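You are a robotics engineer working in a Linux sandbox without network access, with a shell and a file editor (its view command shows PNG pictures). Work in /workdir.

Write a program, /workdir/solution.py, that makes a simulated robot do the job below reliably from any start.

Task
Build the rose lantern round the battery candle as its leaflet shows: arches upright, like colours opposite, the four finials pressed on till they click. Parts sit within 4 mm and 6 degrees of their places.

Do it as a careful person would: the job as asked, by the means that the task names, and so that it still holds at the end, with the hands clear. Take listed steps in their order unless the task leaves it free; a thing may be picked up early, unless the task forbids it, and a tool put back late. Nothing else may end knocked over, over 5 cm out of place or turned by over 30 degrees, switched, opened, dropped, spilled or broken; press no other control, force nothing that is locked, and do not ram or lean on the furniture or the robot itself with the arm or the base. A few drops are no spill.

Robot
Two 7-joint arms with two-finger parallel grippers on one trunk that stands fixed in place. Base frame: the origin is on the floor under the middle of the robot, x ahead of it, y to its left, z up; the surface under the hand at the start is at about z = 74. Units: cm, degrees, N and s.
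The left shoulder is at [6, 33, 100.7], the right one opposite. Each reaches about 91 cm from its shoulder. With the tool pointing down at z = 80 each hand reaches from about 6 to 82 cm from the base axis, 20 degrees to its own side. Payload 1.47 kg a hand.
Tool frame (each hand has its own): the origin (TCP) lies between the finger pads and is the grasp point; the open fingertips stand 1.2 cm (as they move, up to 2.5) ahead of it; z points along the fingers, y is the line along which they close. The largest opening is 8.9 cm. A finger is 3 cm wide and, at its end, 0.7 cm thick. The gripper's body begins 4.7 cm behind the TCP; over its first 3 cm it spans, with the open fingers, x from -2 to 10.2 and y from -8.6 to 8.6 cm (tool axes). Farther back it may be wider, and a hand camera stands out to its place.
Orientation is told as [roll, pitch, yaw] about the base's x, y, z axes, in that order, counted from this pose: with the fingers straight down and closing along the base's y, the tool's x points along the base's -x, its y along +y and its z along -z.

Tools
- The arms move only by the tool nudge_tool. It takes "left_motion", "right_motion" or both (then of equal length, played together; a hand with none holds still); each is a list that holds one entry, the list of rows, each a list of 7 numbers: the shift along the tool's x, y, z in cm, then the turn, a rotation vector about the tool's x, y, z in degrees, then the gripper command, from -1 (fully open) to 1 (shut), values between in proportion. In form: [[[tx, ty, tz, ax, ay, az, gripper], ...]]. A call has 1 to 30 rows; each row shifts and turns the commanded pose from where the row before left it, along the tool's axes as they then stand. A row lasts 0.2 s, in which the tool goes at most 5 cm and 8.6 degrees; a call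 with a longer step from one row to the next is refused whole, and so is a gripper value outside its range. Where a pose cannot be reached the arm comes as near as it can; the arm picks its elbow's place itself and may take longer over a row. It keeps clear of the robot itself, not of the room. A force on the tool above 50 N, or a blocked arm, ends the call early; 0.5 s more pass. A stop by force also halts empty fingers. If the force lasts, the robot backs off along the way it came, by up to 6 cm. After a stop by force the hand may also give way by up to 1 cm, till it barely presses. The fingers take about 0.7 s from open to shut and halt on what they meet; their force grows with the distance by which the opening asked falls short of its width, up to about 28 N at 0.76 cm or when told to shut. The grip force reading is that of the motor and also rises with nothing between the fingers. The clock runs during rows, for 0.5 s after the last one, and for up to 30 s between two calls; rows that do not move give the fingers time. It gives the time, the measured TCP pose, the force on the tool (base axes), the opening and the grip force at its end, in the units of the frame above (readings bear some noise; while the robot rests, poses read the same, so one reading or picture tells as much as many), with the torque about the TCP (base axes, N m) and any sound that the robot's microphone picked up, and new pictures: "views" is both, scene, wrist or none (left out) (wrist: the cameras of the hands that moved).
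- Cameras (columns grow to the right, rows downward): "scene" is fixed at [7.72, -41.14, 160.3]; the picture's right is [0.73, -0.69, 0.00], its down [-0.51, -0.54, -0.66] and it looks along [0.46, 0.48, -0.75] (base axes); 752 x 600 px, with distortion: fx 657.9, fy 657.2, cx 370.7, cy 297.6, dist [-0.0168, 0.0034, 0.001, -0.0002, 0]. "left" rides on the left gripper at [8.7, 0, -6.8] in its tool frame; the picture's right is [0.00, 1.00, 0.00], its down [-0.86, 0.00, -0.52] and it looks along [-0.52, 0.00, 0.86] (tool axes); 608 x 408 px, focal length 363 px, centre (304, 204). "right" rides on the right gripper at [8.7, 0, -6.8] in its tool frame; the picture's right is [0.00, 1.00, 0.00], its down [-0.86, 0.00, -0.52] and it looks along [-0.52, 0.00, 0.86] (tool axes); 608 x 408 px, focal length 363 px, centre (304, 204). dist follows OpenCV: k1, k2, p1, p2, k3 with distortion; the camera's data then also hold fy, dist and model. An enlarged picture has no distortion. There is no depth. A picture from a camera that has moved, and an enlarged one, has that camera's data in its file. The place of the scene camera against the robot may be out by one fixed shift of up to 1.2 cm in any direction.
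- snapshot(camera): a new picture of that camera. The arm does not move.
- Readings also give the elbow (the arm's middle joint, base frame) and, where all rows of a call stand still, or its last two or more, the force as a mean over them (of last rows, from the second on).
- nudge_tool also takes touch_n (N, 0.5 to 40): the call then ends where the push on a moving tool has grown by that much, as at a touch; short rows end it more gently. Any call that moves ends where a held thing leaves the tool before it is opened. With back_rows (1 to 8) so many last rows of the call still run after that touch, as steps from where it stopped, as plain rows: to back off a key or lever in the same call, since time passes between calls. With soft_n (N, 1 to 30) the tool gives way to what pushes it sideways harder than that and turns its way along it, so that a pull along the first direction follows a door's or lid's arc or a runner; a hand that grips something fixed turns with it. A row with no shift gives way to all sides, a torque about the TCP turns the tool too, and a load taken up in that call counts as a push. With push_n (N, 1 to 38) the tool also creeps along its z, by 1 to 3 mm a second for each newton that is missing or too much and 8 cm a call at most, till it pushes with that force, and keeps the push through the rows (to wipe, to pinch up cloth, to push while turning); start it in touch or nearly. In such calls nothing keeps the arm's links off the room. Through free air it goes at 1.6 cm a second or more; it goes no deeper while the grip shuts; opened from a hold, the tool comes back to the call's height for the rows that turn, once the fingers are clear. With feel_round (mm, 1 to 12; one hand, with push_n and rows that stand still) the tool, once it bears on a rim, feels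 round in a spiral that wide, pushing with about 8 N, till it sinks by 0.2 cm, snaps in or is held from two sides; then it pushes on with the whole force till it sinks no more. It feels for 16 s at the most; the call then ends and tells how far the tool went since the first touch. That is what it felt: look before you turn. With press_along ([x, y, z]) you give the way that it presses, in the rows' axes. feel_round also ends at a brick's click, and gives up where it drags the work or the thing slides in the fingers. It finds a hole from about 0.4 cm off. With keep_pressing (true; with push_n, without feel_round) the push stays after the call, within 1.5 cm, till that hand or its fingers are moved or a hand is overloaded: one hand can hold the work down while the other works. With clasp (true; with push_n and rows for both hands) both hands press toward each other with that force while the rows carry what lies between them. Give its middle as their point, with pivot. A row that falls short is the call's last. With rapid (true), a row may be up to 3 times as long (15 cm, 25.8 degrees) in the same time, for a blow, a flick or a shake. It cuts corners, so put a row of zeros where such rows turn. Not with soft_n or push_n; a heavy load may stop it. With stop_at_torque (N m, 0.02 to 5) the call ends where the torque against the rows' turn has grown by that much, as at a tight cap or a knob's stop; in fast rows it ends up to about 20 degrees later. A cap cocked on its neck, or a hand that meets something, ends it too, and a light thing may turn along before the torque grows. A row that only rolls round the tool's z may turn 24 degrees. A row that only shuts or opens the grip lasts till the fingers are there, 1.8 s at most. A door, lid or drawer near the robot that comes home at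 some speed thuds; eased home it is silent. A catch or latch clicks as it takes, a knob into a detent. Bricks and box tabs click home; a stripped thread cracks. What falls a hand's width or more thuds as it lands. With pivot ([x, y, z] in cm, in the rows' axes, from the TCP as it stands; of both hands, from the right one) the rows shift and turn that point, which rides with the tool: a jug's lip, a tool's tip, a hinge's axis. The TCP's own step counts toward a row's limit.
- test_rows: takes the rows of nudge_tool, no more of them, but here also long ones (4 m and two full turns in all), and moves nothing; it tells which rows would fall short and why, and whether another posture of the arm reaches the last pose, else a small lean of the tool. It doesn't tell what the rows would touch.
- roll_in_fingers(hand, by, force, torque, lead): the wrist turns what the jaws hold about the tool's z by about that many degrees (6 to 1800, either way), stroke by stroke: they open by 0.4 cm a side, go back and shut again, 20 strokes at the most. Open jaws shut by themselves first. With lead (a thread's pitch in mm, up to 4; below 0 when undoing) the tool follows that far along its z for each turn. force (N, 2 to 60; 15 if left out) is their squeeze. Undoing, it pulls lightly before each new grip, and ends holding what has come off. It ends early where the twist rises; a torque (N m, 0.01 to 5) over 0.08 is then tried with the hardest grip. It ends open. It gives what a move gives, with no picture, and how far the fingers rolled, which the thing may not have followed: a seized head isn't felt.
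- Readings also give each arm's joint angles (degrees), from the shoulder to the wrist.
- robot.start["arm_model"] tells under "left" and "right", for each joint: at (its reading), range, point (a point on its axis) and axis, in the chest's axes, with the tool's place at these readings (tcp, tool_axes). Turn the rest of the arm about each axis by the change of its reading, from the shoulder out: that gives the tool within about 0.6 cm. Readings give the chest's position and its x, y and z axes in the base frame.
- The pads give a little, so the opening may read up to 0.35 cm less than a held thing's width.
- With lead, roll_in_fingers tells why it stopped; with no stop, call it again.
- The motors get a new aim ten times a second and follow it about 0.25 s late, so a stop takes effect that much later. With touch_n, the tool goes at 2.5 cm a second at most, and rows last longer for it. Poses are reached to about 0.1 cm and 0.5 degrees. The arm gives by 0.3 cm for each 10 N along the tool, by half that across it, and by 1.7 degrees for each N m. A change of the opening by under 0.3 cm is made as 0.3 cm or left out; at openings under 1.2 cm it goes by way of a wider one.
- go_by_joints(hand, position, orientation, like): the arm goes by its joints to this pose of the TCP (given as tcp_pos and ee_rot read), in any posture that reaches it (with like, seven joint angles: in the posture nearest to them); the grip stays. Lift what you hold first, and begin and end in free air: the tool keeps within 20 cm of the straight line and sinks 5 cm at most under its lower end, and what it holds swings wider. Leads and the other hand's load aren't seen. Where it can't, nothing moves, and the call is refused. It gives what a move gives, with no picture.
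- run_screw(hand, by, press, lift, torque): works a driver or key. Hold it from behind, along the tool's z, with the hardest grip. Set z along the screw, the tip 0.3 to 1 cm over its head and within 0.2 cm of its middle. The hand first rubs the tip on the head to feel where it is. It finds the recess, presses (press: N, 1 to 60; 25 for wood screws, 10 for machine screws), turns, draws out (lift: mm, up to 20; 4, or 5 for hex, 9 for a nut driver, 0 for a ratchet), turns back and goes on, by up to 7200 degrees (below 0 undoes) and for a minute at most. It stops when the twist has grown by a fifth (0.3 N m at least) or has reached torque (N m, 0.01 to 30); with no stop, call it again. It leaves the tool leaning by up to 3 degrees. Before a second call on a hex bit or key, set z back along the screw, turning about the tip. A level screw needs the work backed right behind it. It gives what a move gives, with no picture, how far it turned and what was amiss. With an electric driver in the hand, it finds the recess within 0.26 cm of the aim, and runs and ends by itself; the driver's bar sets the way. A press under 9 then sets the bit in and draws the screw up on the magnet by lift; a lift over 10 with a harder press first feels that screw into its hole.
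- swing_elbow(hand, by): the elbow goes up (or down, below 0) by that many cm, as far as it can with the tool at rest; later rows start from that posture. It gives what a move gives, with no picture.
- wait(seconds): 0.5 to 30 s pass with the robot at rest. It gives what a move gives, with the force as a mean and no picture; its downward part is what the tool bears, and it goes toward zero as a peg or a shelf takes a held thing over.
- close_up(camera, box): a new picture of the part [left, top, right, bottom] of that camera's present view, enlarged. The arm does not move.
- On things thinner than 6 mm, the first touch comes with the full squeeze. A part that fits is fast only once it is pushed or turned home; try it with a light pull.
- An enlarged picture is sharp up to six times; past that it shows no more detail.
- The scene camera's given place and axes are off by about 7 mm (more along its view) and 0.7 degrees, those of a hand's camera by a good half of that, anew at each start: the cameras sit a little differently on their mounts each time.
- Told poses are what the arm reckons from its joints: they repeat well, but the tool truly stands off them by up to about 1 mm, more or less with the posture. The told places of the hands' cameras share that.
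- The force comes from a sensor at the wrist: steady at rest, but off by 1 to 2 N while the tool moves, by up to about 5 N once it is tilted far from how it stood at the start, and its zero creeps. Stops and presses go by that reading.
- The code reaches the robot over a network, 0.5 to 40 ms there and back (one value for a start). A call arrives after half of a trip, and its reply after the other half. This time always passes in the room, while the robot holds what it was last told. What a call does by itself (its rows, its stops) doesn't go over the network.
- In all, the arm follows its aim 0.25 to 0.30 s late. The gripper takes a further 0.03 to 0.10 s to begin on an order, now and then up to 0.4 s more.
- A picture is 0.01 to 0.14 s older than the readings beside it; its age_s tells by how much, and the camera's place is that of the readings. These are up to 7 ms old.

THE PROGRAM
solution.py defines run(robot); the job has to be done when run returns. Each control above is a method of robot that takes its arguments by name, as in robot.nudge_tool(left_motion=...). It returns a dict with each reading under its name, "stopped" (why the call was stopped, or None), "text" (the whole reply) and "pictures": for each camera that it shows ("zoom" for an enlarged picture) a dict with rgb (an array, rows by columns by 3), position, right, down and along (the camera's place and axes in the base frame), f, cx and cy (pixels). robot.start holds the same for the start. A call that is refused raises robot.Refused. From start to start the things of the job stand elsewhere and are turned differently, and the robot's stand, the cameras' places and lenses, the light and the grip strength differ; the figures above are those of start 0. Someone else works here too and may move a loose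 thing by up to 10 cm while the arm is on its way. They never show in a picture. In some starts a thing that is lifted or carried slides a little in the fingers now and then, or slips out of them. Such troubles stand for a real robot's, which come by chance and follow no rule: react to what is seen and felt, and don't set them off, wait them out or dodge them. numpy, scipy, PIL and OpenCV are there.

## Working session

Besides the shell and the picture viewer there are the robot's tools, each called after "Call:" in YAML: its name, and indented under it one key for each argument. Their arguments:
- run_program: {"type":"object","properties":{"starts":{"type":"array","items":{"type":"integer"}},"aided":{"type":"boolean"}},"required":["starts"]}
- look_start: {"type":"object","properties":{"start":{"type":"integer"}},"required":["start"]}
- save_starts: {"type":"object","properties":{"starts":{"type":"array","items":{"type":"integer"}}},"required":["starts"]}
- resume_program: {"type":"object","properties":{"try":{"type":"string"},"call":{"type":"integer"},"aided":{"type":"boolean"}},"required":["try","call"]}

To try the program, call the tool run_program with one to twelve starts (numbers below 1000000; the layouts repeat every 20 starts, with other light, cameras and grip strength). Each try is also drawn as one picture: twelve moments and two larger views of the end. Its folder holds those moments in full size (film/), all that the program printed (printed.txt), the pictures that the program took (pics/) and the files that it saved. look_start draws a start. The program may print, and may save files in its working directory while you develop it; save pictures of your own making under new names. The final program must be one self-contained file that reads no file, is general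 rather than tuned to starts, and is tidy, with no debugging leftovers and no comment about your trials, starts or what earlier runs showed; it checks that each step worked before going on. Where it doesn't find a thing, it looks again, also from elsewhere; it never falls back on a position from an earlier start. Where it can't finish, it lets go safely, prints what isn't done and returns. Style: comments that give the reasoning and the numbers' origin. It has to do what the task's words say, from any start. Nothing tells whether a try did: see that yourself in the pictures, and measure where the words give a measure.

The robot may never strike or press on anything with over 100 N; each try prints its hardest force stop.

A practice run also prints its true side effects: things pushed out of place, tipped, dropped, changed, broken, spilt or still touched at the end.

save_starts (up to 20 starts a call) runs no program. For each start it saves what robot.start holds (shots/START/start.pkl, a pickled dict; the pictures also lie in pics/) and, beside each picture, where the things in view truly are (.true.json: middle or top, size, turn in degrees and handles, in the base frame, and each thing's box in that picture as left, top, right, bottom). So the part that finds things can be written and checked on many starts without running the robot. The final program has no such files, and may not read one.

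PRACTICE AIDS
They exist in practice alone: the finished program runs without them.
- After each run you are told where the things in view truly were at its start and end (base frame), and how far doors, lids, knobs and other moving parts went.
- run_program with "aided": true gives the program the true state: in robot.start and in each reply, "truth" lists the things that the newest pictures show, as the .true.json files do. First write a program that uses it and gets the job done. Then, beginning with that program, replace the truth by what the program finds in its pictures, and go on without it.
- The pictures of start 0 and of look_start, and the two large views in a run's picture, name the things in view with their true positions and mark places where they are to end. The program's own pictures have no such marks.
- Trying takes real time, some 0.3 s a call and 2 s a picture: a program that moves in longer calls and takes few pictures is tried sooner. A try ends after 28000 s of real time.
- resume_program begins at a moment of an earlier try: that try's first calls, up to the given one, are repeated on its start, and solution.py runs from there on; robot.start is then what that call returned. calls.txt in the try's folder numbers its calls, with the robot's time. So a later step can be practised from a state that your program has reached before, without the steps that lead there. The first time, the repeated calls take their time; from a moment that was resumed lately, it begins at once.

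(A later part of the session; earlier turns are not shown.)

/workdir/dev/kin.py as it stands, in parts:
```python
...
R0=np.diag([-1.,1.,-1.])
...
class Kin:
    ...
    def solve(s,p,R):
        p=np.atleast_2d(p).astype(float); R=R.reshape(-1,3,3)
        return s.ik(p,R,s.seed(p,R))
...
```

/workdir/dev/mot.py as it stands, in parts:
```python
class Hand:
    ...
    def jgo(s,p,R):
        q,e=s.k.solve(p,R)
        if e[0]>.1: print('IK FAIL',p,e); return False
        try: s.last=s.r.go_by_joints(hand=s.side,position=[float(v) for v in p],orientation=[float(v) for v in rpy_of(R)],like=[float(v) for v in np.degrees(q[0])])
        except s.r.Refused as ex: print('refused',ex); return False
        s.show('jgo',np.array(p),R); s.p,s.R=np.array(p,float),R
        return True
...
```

```bash
cd /workdir; grep -v "^right go\|^left go" runs/006_start4/printed.txt | cut -c1-170 | head -60; tail -12 runs/006_start4/printed.txt | cut -c1-170; cat > dev/showlog.py <<'EOF'
import sys,pickle
from PIL import Image, ImageDraw
L=pickle.load(open(sys.argv[1],'rb')); idx=eval(sys.argv[2]); cols=int(sys.argv[3])
W=Image.new('RGB',(608*cols,408*((len(idx)+cols-1)//cols)))
for k,i in enumerate(idx):
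    W.paste(Image.fromarray(L[i]['rgb']),(608*(k%cols),408*(k//cols))); ImageDraw.Draw(W).text((608*(k%cols)+3,408*(k//cols)+3),f"{i} {L[i].get('tag')}",fill=(255,255,0))
W.save('tmp/a.png'); print([(i,l.get('tag')) for i,l in enumerate(L)])
EOF
python3 dev/showlog.py runs/006_start4/log.pkl "[7,11,12,13,14,-9,-8,-7,-4,-3,-2,-1]" 3
```

```text
right jgo 3.6 [63.79  0.51 96.  ] err [ 0.05 -0.03  0.01] [0.1 0.  0. ] F [-0.2, -0.1, 0.3] w 8.88 0.0 [ 30  20   0 103   0  26   0] None {}
right jgo 8.5 [68.63  2.3  96.38] err [-0.01  0.    0.06] [ 0.  -0.1 -0.1] F [0.3, 0.2, 0.2] w 8.88 0.1 [33 43 -2 59 -7 65 34] None {}
right jgo 11.8 [66.76  1.92 96.  ] err [-0.02  0.01  0.01] [-0.2 -0.2  0.2] F [0.2, -0.5, 0.0] w 8.88 0.0 [ 24  36   2  72  14  58 -50] None {}
right jgo 16.6 [65.18  3.29 96.  ] err [-0.06  0.03  0.03] [ 0.2 -0.2  0.1] F [0.1, 0.0, 0.2] w 8.88 0.1 [ 42  39  -6  68 -21  65  76] None {}
skip plinth 120 10
skip plinth 300 -10
right jgo 23.3 [52.53  2.3  96.  ] err [-0.01  0.06  0.  ] [0.  0.  0.1] F [0.0, 0.1, 0.3] w 8.88 0.1 [  37   14    3  104  -14   51 -132] None {}
right jgo 26.5 [ 45.82  11.03 104.58] err [0.   0.06 0.01] [-0.1  0.2 -0.2] F [-0.2, -0.3, 0.1] w 8.88 0.0 [ 59  12  -1  98 -37  62 -96] None {}
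right jgo 30.2 [ 63.47 -17.42  96.  ] err [ 0.   -0.03 -0.01] [-0.1  0.2  0.1] F [0.1, 0.0, 0.1] w 8.88 0.0 [ 17   8  -1 121  -7  21  12] None {}
right jgo 34.4 [ 67.69 -14.91  96.  ] err [-0.03 -0.    0.03] [-0.1 -0.2  0.1] F [0.2, -0.4, 0.2] w 8.88 0.0 [ 12  30   3  78   7  66 -58] None {}
right jgo 39.0 [ 67.   -20.86  96.  ] err [-0.03 -0.01  0.01] [-0.  -0.1 -0. ] F [0.2, 0.0, 0.1] w 8.88 0.0 [ 20  37  -2  68 -18  82 -69] None {}
right jgo 46.7 [36.   -8.48 96.  ] err [-0.01 -0.01  0.03] [ 0.1 -0.1 -0.2] F [-0.2, 0.1, 0.0] w 8.88 0.0 [ 40 -28   9 151 -30  41  73] None {}
right jgo 51.1 [ 39.04 -16.29  96.  ] err [ 0.03 -0.02  0.05] [-0.1  0.1  0.3] F [0.1, -0.3, 0.4] w 8.88 0.2 [ 21 -26  -6 147  27  52  96] None {}
right jgo 56.7 [40.36 -1.31 96.  ] err [0.   0.01 0.05] [ 0.1 -0.1  0. ] F [0.3, 0.2, 0.4] w 8.88 0.0 [ 47  16   3  96 -15  88 -32] None {}
right jgo 61.0 [ 40 -30 100] err [-0.03 -0.04  0.02] [0.  0.  0.3] F [0.0, -0.1, -0.1] w 8.88 0.1 [  5 -26   0 137   0  70   5] None {}
left jgo 64.5 [62.5   4.84 96.  ] err [ 0.01  0.   -0.05] [ 0.  -0.1 -0.2] F [-0.3, -0.1, 0.0] w 8.88 0.0 [ 24  13   3 117   5  15  -8] None {}
left jgo 67.9 [65.13  2.3  96.37] err [ 0.03 -0.02  0.02] [-0.1  0.1  0.1] F [0.4, -0.2, 0.1] w 8.88 0.0 [ 33  24  -3  94 -17  41  41] None {}
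left jgo 71.3 [65.91  4.02 96.  ] err [ 0.   -0.01  0.  ] [-0.   0.1 -0.2] F [-0.1, -0.1, 0.3] w 8.88 0.1 [ 18  25   4  92  19  44 -49] None {}
left jgo 74.8 [66.9  -1.16 96.15] err [ 0.05 -0.01 -0.01] [-0.2  0.  -0.1] F [0.0, 0.5, -0.3] w 8.88 0.0 [ 25  49   3  48   7  79 -64] None {}
left jgo 77.7 [50.91  2.3  96.  ] err [-0.01  0.01 -0.01] [-0.2 -0.2 -0.1] F [-0.2, 0.2, -0.2] w 8.88 0.1 [  38    4    0  118  -19   43 -130] None {}
left jgo 82.7 [ 62.75  21.87 103.98] err [0.01 0.07 0.  ] [-0.1 -0.   0.1] F [-0.1, -0.1, -0.2] w 8.88 0.0 [ 14   4  -3 106   0  49   1] None {}
left jgo 85.7 [ 62.    13.09 102.27] err [-0.04 -0.02  0.  ] [ 0.1 -0.2  0. ] F [-0.2, -0.1, -0.3] w 8.88 0.0 [ 17  24   3  76  -2  80 -70] None {}
left jgo 90.4 [ 62.    30.91 102.27] err [-0.01 -0.01  0.03] [ 0.1  0.1 -0. ] F [-0.3, -0.3, 0.2] w 8.88 0.2 [ 3 16 -1 87  0 77 92] None {}
left jgo 94.4 [55 17 96] err [-0.02  0.    0.03] [0.2 0.  0.1] F [-0.3, -0.1, 0.1] w 8.88 0.0 [ 17   9   1 107   0  64  18] None {}
left grip 95.6 [55. 17. 96.] err [-0.01 -0.02  0.03] [ 0.2  0.  -0. ] F [-0.1, -0.2, 0.0] w 3.16 0.0 [ 17   9   1 107   0  64  18] None {"left joints allow a turn about t
left grip 98.6 [55.01 16.99 85.92] err [ 0.01 -0.04  0.03] [ 0.1  0.  -0. ] F [-0.4, 0.2, 0.3] w 1.6 27.6 [ 17  16   1 115  -1  49  19] None {"left joints allow a turn ab
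right jgo 104.7 [42.   -9.68 96.85] err [-0.02 -0.01  0.04] [-0.  -0.1  0. ] F [-0.2, -0.6, 0.1] w 8.88 0.0 [ 10 -11  -2 143  70  64  55] None {}
right jgo 107.0 [ 40 -30 100] err [ 0.01 -0.07  0.03] [-0.2  0.1  0. ] F [0.1, 0.1, -0.2] w 8.88 0.0 [  5 -26   0 137   0  70   5] None {}
left jgo 90.4 [ 62.    30.91 102.27] err [-0.01 -0.01  0.03] [ 0.1  0.1 -0. ] F [-0.3, -0.3, 0.2] w 8.88 0.2 [ 3 16 -1 87  0 77 92] None {}
left go 91.2 [ 62.    30.91 102.27] err [-0.01 -0.02  0.02] [0.1 0.1 0.1] F [-0.4, 0.1, 0.1] w 8.88 0.0 [ 3 16 -1 87  0 77 92] None {"left joints allow a turn about the t
left go 92.2 [62.  30.9 98. ] err [ 0.03 -0.   -0.03] [0.1 0.1 0.1] F [0.1, 0.0, -0.1] w 8.88 0.0 [ 3 17 -1 93  0 70 92] None {"left joints allow a turn about the tool's 
left jgo 94.4 [55 17 96] err [-0.02  0.    0.03] [0.2 0.  0.1] F [-0.3, -0.1, 0.1] w 8.88 0.0 [ 17   9   1 107   0  64  18] None {}
left grip 95.6 [55. 17. 96.] err [-0.01 -0.02  0.03] [ 0.2  0.  -0. ] F [-0.1, -0.2, 0.0] w 3.16 0.0 [ 17   9   1 107   0  64  18] None {"left joints allow a turn about t
left go 97.4 [55.  17.  85.9] err [ 0.02 -0.04  0.05] [ 0.2  0.  -0. ] F [-0.5, 0.2, 0.3] w 3.16 0.0 [ 17  16   1 115  -1  49  19] None {"left joints allow a turn about t
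left grip 98.6 [55.01 16.99 85.92] err [ 0.01 -0.04  0.03] [ 0.1  0.  -0. ] F [-0.4, 0.2, 0.3] w 1.6 27.6 [ 17  16   1 115  -1  49  19] None {"left joints allow a turn ab
left go 99.8 [55.01 16.99 88.92] err [-0.04 -0.01  0.01] [ 0.2  0.  -0. ] F [-0.2, 0.1, 0.0] w 1.6 27.7 [ 17  13   1 114  -1  53  18] None {"left joints allow a turn abou
left go 100.9 [54.99 16.98 99.92] err [0.01 0.03 0.04] [ 0.2 -0.1  0. ] F [-0.2, 0.0, -0.2] w 1.6 28.0 [ 17   8   2 102   0  70  18] None {"left joints allow a turn about
left go 102.5 [ 42.  10. 100.] err [-0.04  0.02  0.01] [ 0.2  0.  -0. ] F [-0.2, -0.5, -0.4] w 1.6 28.0 [ 23  -9   9 121   1  68  31] None {"left joints allow a turn abou
right jgo 104.7 [42.   -9.68 96.85] err [-0.02 -0.01  0.04] [-0.  -0.1  0. ] F [-0.2, -0.6, 0.1] w 8.88 0.0 [ 10 -11  -2 143  70  64  55] None {}
right jgo 107.0 [ 40 -30 100] err [ 0.01 -0.07  0.03] [-0.2  0.1  0. ] F [0.1, 0.1, -0.2] w 8.88 0.0 [  5 -26   0 137   0  70   5] None {}
[(0, 'plinth'), (1, 'plinth'), (2, 'plinth'), (3, 'plinth'), (4, 'plinth'), (5, 'leaflet'), (6, 'crown'), (7, 'crown'), (8, 'crown'), (9, 'candle'), (10, 'finial'), (11, 'finial'), (12, 'finial'), (13, 'plinth'), (14, 'plinth'), (15, 'plinth'), (16, 'plinth'), (17, 'plinth'), (18, 'rack'), (19, 'rack'), (20, 'rack'), (21, 'pregrasp'), (22, 'held'), (23, 'held'), (24, 'held'), (25, 'post'), (26, 'post'), (27, 'post')]
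```

View /workdir/tmp/a.png

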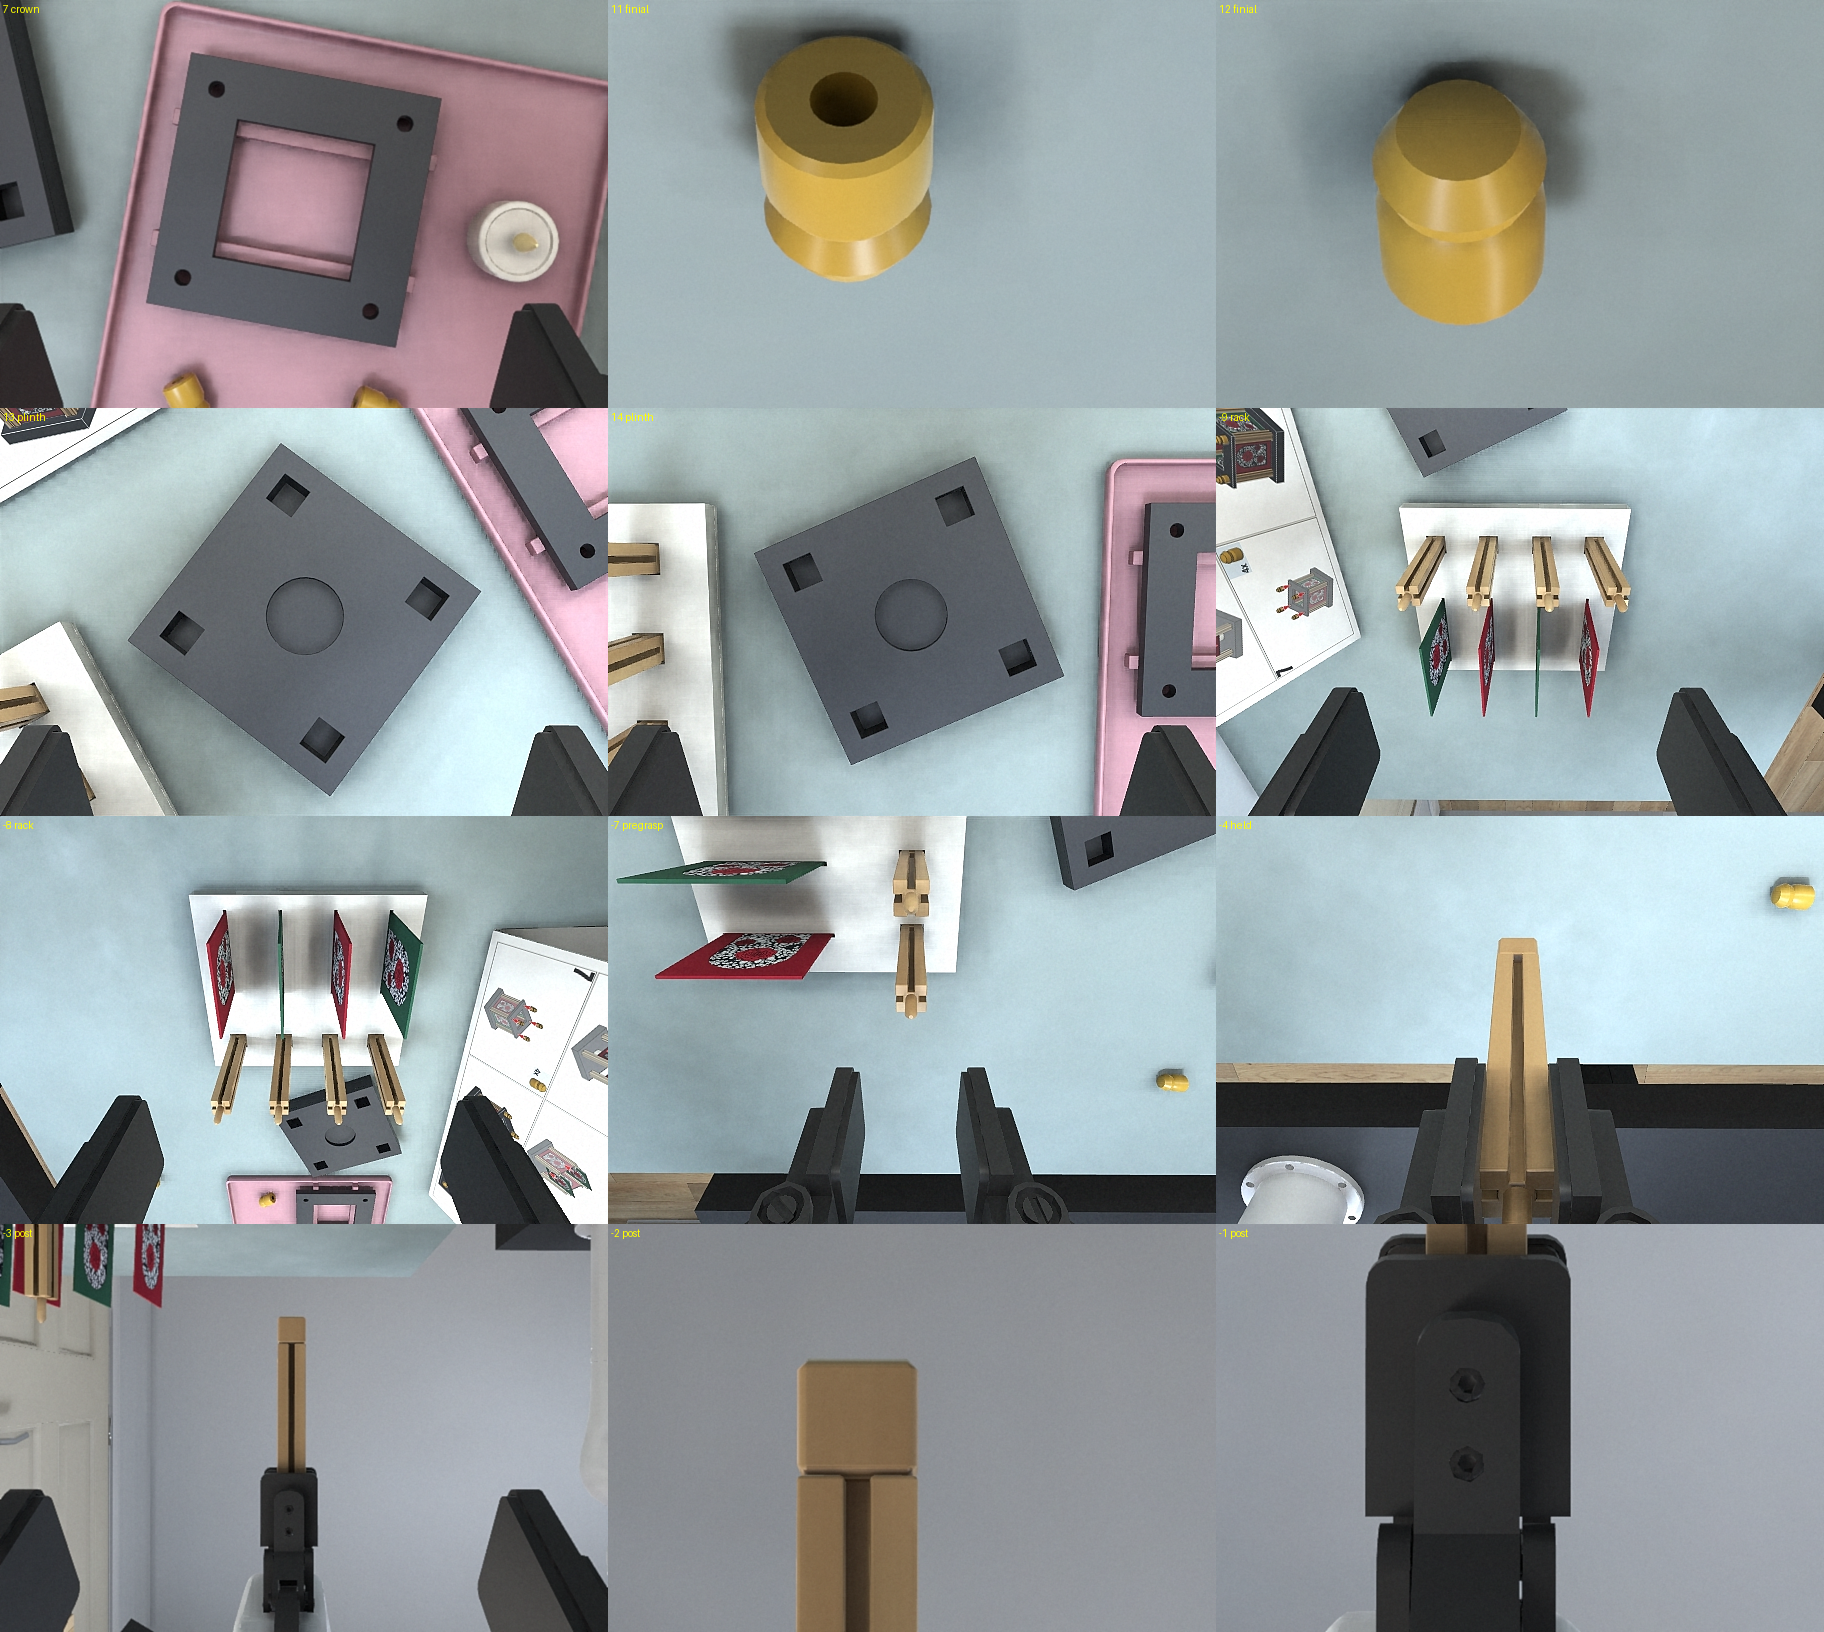

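```bash
cd /workdir; cat > dev/vis0.py <<'EOF'
import numpy as np, cv2
from scipy.spatial.transform import Rotation as Rot
from scipy import ndimage as ndi
def turn(v): return Rot.from_rotvec(v).as_matrix()
def rz(d): return turn([0,0,np.radians(d)])
def unit(v): return v/np.maximum(np.linalg.norm(v,axis=-1,keepdims=True),1e-9)
class Shape:
    def __init__(s): s.P=[];s.T=[];s.G=[];s.boxes=[]
    def line(s,a,b,g='',step=.4,trim=.12):
        a,b=np.array(a,float),np.array(b,float); L=np.linalg.norm(b-a); t=(b-a)/L
        for u in np.linspace(trim,L-trim,max(2,int(L/step)+1)): s.P.append(a+u*t); s.T.append(t); s.G.append(g)
    def square(s,x,y,z,h,g='',step=.4):
        c=[(x+h,y+h,z),(x-h,y+h,z),(x-h,y-h,z),(x+h,y-h,z)]
        for i in range(4): s.line(c[i-1],c[i],g,step)
    def ring(s,x,y,z,r,g='',n=24):
        for a in np.arange(n)*2*np.pi/n: s.P.append([x+r*np.cos(a),y+r*np.sin(a),z]); s.T.append([-np.sin(a),np.cos(a),0]); s.G.append(g)
    def done(s): s.P,s.T,s.G=np.array(s.P),np.array(s.T),np.array(s.G); return s
class Body:
    def __init__(s,shape,t,R,sig): s.shape=shape; s.t=np.array(t,float); s.R=R; s.sig=np.r_[sig[:3],np.radians(sig[3:])]; s.d=np.zeros(6)
class View:
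    def __init__(s,pic,fix=None):
        U,_,V=np.linalg.svd(np.stack([pic['right'],pic['down'],pic['along']],1)); s.R0=U@V; s.t0=np.array(pic['position'])
        s.f=pic['f']; s.c=np.array([pic['cx'],pic['cy']])-.5; s.img=pic['rgb'].astype(np.float32); s.fix=np.zeros(6) if fix is None else fix; s.own=np.zeros(6)
    @property
    def R(s): return s.R0@turn((s.fix+s.own)[3:])
    @property
    def t(s): return s.t0+s.R0@(s.fix+s.own)[:3]
    def px(s,P):
        C=(P-s.t)@s.R; return s.c+s.f*C[...,:2]/C[...,2:]
    def on(s,uv,z):
        d=np.r_[(np.array(uv)-s.c)/s.f,1]@s.R.T; return s.t+d*(z-s.t[2])/d[2]
def hidden(eye,P,bodies):
    h=np.zeros(len(P),bool)
    for b in bodies:
        o=(eye-b.t)@b.R; d=(P-eye)@b.R; d=np.where(np.abs(d)<1e-9,1e-9,d)
        for c,hf in b.shape.boxes:
            t1=(np.array(c)-np.array(hf)+.02-o)/d; t2=(np.array(c)+np.array(hf)-.02-o)/d
            n=np.minimum(t1,t2).max(1); f=np.maximum(t1,t2).min(1)
            h|=(n<f)&(n<1)&(f>0)
    return h
def measure(v,b,bodies,rng):
    P=b.shape.P@b.R.T+b.t; T=b.shape.T@b.R.T
    uv=v.px(P); ok=~hidden(v.t,P,bodies)&(uv>6).all(1)&(uv<np.array(v.img.shape[1::-1])-7).all(1)
    if 'mask' in dir(v): ok&=~v.mask[np.clip(uv[:,1].astype(int),0,407),np.clip(uv[:,0].astype(int),0,607)]
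    P,T,uv=P[ok],T[ok],uv[ok]
    tg=unit(v.px(P+.01*T)-uv); n=np.stack([tg[:,1],-tg[:,0]],1)
    d=np.arange(-rng-3,rng+3.01,.5)
    prof=0
    for a in (-2,-1,0,1,2):
        m=(uv[:,None]+d[None,:,None]*n[:,None]+a*tg[:,None]).astype(np.float32)
        prof=prof+cv2.remap(v.img,m[...,0],m[...,1],cv2.INTER_LINEAR,borderMode=cv2.BORDER_REPLICATE)/5
    g=np.linalg.norm(ndi.gaussian_filter1d(prof,1.5,axis=1,order=1),axis=2)*2
    w=g*(np.abs(d)<=rng)*np.exp(-.5*(d/rng)**2); k=np.clip(w.argmax(1),1,len(d)-2); i=np.arange(len(k))
    y0,y1,y2=g[i,k-1],g[i,k],g[i,k+1]; r=d[k]+.5*np.clip(.5*(y0-y2)/np.minimum(y0-2*y1+y2,-1e-6),-1,1)
    C=(P-v.t)@v.R; gc=np.c_[n*v.f/C[:,2:],-(n*C[:,:2]).sum(1)*v.f/C[:,2]**2]
    gb=gc@v.R.T@b.R; Jb=np.c_[gb,np.cross((P-b.t)@b.R,gb)]; Jc=-np.c_[gc,np.cross(C,gc)]
    return dict(r=r,s=y1,Jb=Jb,Jc=Jc,uv=uv,n=n,G=b.shape.G[ok],scale=np.linalg.norm(gc,axis=1),sign=np.sign(np.einsum('ij,ij->i',gb,np.cross(b.shape.T[ok],[0,0,1]))))
def fit(views,bodies,mounts=(),own=(.03,.05),rngs=(12,8,5,3,2,2),others=()):
    nb=len(bodies); nm=len(mounts); N=6*(nb+nm+len(views))
    for rng in rngs:
        sig=np.concatenate([b.sig for b in bodies]+[[.4]*3+[.008]*3]*nm+[[own[0]]*3+[np.radians(own[1])]*3]*len(views))
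        x0=np.concatenate([b.d for b in bodies]+list(mounts)+[v.own for v in views])
        Js=[];rs=[];ss=[];M=[]
        for vi,v in enumerate(views):
            for bi,b in enumerate(bodies):
                m=measure(v,b,list(bodies)+list(others),rng); M.append(m); J=np.zeros((len(m['r']),N)); J[:,6*bi:6*bi+6]=m['Jb']
                for mi,mt in enumerate(mounts):
                    if v.fix is mt: J[:,6*(nb+mi):6*(nb+mi)+6]=m['Jc']
                J[:,6*(nb+nm+vi):6*(nb+nm+vi)+6]=m['Jc']; Js.append(J); rs.append(m['r']); ss.append(m['s'])
        J=np.vstack(Js); r=np.concatenate(rs); s=np.concatenate(ss); x=np.zeros(N)
        for c in (rng,rng/2,rng/3,max(rng/4,.5)):
            w=(s>3)/(1+((r-J@x)/c)**2)**2/.5**2
            x=np.linalg.solve(J.T@(J*w[:,None])+np.diag(sig**-2),J.T@(w*r)-x0*sig**-2)
        for bi,b in enumerate(bodies):
            e=x[6*bi:6*bi+6]; b.t=b.t+b.R@e[:3]; b.R=b.R@turn(e[3:]); b.d+=e
        for mi,mt in enumerate(mounts): mt+=x[6*(nb+mi):6*(nb+mi)+6]
        for vi,v in enumerate(views): v.own+=x[6*(nb+nm+vi):6*(nb+nm+vi)+6]
    return M
CORN=[(4.5,4.5),(-4.5,4.5),(-4.5,-4.5),(4.5,-4.5)]
def plinth():
    s=Shape(); s.square(0,0,0,6.5,'outer'); s.square(0,0,-2.4,6.5,'foot'); s.ring(0,0,0,2.0,'recess')
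    for x,y in CORN: s.square(x,y,0,.9,'socket',.25)
    s.boxes=[((0,0,-1.2),(6.5,6.5,1.2))]; return s.done()
def crown():
    s=Shape(); s.square(0,0,0,6,'outer'); s.square(0,0,0,3.3,'window')
    for x,y in CORN: s.ring(x,y,0,.42,'hole',16)
    return s.done()
def report(M):
    G=np.concatenate([m['G'] for m in M]); r=np.concatenate([m['r']/m['scale']*m['sign'] for m in M]); s=np.concatenate([m['s'] for m in M])
    for g in set(G): k=(G==g)&(s>4); print(g,k.sum(),'median %.3f'%np.median(r[k]),'mad %.3f'%np.median(np.abs(r[k]-np.median(r[k]))))
EOF
cat > dev/m1.py <<'EOF'
import sys,pickle; sys.path.insert(0,'dev')
from vis0 import *
np.set_printoptions(precision=3,suppress=True,linewidth=200)
L=pickle.load(open('runs/006_start4/log.pkl','rb'))
mt={'left':np.zeros(6),'right':np.zeros(6)}
for side in mt:
    V=[View(p,mt[side]) for p in L if p['tag']=='plinth' and p['side']==side]
    b=Body(plinth(),[66.9,2.3,76.4],rz(-157),[1,1,.3,.1,.1,5])
    M=fit(V,[b],[mt[side]],rngs=(16,12,8,5,4,4,4))
    print(side,b.t,Rot.from_matrix(b.R).as_euler('xyz',degrees=True),mt[side][:3],np.degrees(mt[side][3:]))
    for v in V: print('  own',v.own[:3],np.degrees(v.own[3:]))
    report(M)
V=[View(p,mt['right']) for p in L if p['tag']=='crown']
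b=Body(crown(),[67,-16.8,76],rz(0),[1,1,.3,.1,.1,5]); M=fit(V,[b],rngs=(12,8,6,6,6)); print(b.t); report(M)
pickle.dump(mt,open('tmp/mt6.pkl','wb'))
EOF
python3 dev/m1.py
```

```text
left [66.79   2.391 76.386] [  -0.007    0.037 -156.541] [-0.079 -0.064  0.11 ] [-0.143  0.187 -0.384]
  own [ 0.004 -0.023 -0.025] [ 0.035 -0.002 -0.004]
  own [ 0.007 -0.02   0.028] [0.031 0.011 0.02 ]
  own [-0.008  0.008  0.062] [ 0.01  -0.013 -0.02 ]
  own [-0.005 -0.005  0.016] [-0.011  0.033 -0.014]
  own [ 0.002  0.039 -0.08 ] [-0.066 -0.027  0.014]
foot 99 median -0.004 mad 0.004
recess 120 median 0.009 mad 0.004
socket 640 median -0.065 mad 0.009
outer 660 median 0.001 mad 0.003
right [66.922  2.24  76.57 ] [  -0.085    0.047 -156.821] [0.426 0.381 0.116] [ 0.146  0.49  -0.154]
  own [-0.021 -0.033  0.036] [ 0.041 -0.036 -0.033]
  own [-0.023  0.003  0.004] [-0.016  0.007  0.005]
  own [0.021 0.04  0.011] [-0.051  0.044  0.03 ]
  own [ 0.014 -0.022  0.006] [ 0.034  0.01  -0.039]
  own [ 0.012  0.015 -0.057] [-0.007 -0.019  0.035]
foot 99 median -0.061 mad 0.049
recess 120 median 0.008 mad 0.007
socket 640 median -0.072 mad 0.013
outer 660 median 0.003 mad 0.005
[ 67.006 -16.821  76.204]
hole 192 median -0.039 mad 0.009
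window 204 median -0.053 mad 0.047
outer 372 median 0.002 mad 0.007
```

```bash
cd /workdir; cat > dev/m2.py <<'EOF'
import sys,pickle; sys.path.insert(0,'dev')
from vis0 import *
np.set_printoptions(precision=3,suppress=True,linewidth=200)
L=pickle.load(open('runs/006_start4/log.pkl','rb')); mt=pickle.load(open('tmp/mt6.pkl','rb'))
def crown2():
    s=Shape(); s.square(0,0,0,6,'outer'); s.square(0,0,0,3.2,'window')
    for x,y in CORN: s.ring(x,y,0,.38,'hole',16)
    return s.done()
V=[View(p,mt['right']) for p in L if p['tag']=='crown']
b=Body(crown2(),[67,-16.8,76],rz(0),[1,1,.3,.1,.1,5]); M=fit(V,[b],rngs=(12,8,6,3,2,2)); print(b.t); report(M)
def onplane(v,uv,p0,n):
    d=np.r_[(np.array(uv)-v.c)/v.f,1]@v.R.T; return v.t+d*((np.array(p0)-v.t)@n)/(d@n)
# post from the side: plane y = 10-0.8
for i in (25,26,27):
    v=View(L[i],mt['right']); print(i,v.t,v.f)
v=View(L[26],mt['right'])
for uv in ((189,145),(309,145),(197,136),(301,136),(189,247),(235,255),(263,255)): print(uv,onplane(v,uv,[42,9.2,0],np.array([0,1,0])))
v=View(L[27],mt['right'])
for uv in ((150,100),(354,100),(250,33),(150,292),(200,150),(303,150),(250,87),(211,5),(311,5)): print('finger',uv,onplane(v,uv,[42,8.5 if uv[1]>10 else 9.2,0],np.array([0,1,0])))
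print(L[24]['tp'])
# finial
from PIL import Image
W=Image.new('RGB',(608*3,408*2))
for k,i in enumerate((10,9,5,18,24,22)): W.paste(Image.fromarray(L[i]['rgb']),(608*(k%3),408*(k//3)))
W.save('tmp/a.png')
EOF
python3 dev/m2.py
```

```text
[ 67.017 -16.839  76.212]
hole 192 median -0.002 mad 0.010
outer 372 median -0.000 mad 0.004
window 204 median 0.004 mad 0.011
25 [ 41.603 -19.766  93.261] 507.9
26 [ 41.603 -19.776  93.261] 2175.4
27 [ 41.603 -19.786  93.261] 1804.0
(189, 145) [42.93   9.2   88.889]
(309, 145) [41.333  9.2   88.88 ]
(197, 136) [42.824  9.2   88.769]
(301, 136) [41.44   9.2   88.761]
(189, 247) [42.924  9.2   90.246]
(235, 255) [42.312  9.2   90.35 ]
(263, 255) [41.939  9.2   90.348]
finger (150, 100) [43.813  8.5   98.663]
finger (354, 100) [40.614  8.5   98.653]
finger (250, 33) [42.25   8.5   97.607]
finger (150, 292) [ 43.8     8.5   101.675]
finger (200, 150) [43.026  8.5   99.445]
finger (303, 150) [41.411  8.5   99.44 ]
finger (250, 87) [42.247  8.5   98.454]
finger (211, 5) [42.895  9.2   97.266]
finger (311, 5) [41.288  9.2   97.261]
[ 41.96  10.02 100.01]
```

View /workdir/tmp/a.png

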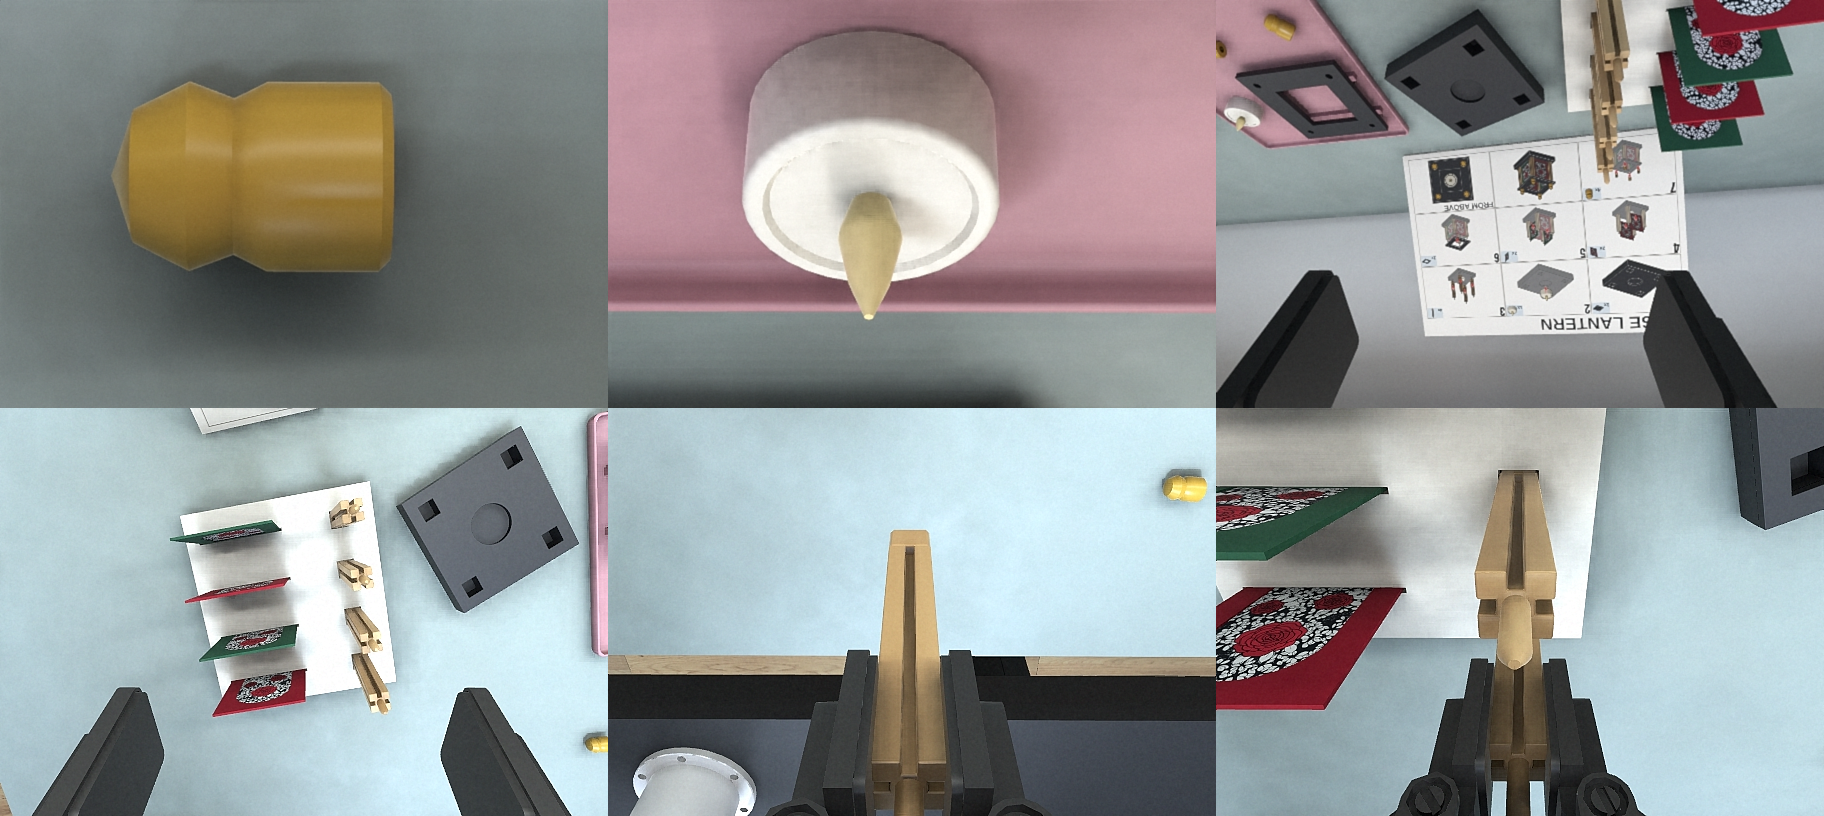

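```bash
cd /workdir; cat > dev/m3.py <<'EOF'
import sys,pickle,json; sys.path.insert(0,'dev')
from vis0 import *
np.set_printoptions(precision=2,suppress=True,linewidth=200)
L=pickle.load(open('runs/006_start4/log.pkl','rb')); mt=pickle.load(open('tmp/mt6.pkl','rb'))
def onplane(v,uv,p0,n):
    d=np.r_[(np.array(uv)-v.c)/v.f,1]@v.R.T; return v.t+d*((np.array(p0)-v.t)@n)/(d@n)
v=View(L[24],mt['left']); 
for uv in ((302,122),(302,138),(302,355)): print('held',onplane(v,uv,[42.76,0,0],np.array([1,0,0])))
print('pin tip', onplane(View(L[22],mt['left']),(300,258),[60,0,0],np.array([1,0,0])),'shoulder',onplane(View(L[22],mt['left']),(300,163),[60.8,0,0],np.array([1,0,0])))
def tri(obs):
    A=np.zeros((3,3));b=np.zeros(3)
    for v,uv in obs:
        d=unit(np.r_[(np.array(uv)-v.c)/v.f,1]@v.R.T); M=np.eye(3)-np.outer(d,d); A+=M; b+=M@v.t
    return np.linalg.solve(A,b)
S=lambda i:View(pickle.load(open(f'shots/{i}/start.pkl','rb'))['pictures']['scene'])
s4=S(4); v5=View(L[5],mt['right'])
print('leaflet',v5.on((188,156),74),v5.on((465,127),74),tri([(v5,(208,335)),(s4,(302,-40))]),'wall',v5.on((50,221),74),v5.on((550,190),74))
s1=S(1);s5=S(5);s0=S(0);s2=S(2)
print('top left',tri([(s1,(450,102)),(s0,(499,113)),(s5,(459,122))]),'top right',tri([(s1,(622,191)),(s5,(582,233))]),'foot',s1.on((525,364),74),s1.on((378,247),74),s0.on((430,270),74))
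# shelf
L4=pickle.load(open('runs/004_start4/log.pkl','rb')); v=View(L4[0]); print(v.t)
for uv in ((385,256),(385,327),(444,253)): print('shelf',[onplane(v,uv,[0,y,0],np.array([0,1,0])) for y in (-60,-80,-100)])
print('wallcorner',v.on((444,132),74),v.on((263,132),74))
from PIL import Image,ImageDraw
W=Image.new('RGB',(752*3,600*2))
for k,i in enumerate((0,5,12,13,16,19)):
    s=S(i); im=Image.fromarray(s.img.astype(np.uint8)); d=ImageDraw.Draw(im)
    t=[x for x in json.load(open(f'shots/{i}/pics/000_scene.true.json'))['things'] if 'crown' in x['name']][0]['centre']; sh=np.array([t[0]-62,t[1]+21.8,0])
    for z,c in ((110,'red'),(115,'lime'),(120,'blue')):
        d.line([tuple(s.px(np.array([x,y,z])+sh)) for x,y in ((80,-30),(80,40))],fill=c)
    W.paste(im,(752*(k%3),600*(k//3)))
W.resize((1692,900)).save('tmp/a.png')
EOF
python3 dev/m3.py
```

```text
held [42.76 10.15 89.2 ]
held [42.76 10.15 90.66]
held [ 42.76  10.1  100.43]
pin tip [60.   17.1  88.18] shoulder [60.8  17.12 86.4 ]
leaflet [ 82.67 -13.37  74.  ] [81.72 29.51 74.  ] [ 97.21 -14.49 100.75] wall [104.65 -58.48  74.  ] [105.98  50.89  74.  ]
top left [95.45 19.57 97.26] top right [100.08 -17.54  94.57] foot [ 79.19 -25.57  74.  ] [78.82 16.12 74.  ] [72.7  11.91 74.  ]
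[ 41.97  32.95 105.9 ]
shelf [array([ 62.55, -60.  , 119.41]), array([ 66.97, -80.  , 122.32]), array([  71.4 , -100.  ,  125.22])]
shelf [array([ 62.5, -60. , 137.6]), array([ 66.92, -80.  , 144.42]), array([  71.34, -100.  ,  151.24])]
shelf [array([ 77.65, -60.  , 118.67]), array([ 85.32, -80.  , 121.42]), array([  93.  , -100.  ,  124.17])]
wallcorner [ 104.59 -129.86   74.  ] [  23.52 -128.64   74.  ]
```

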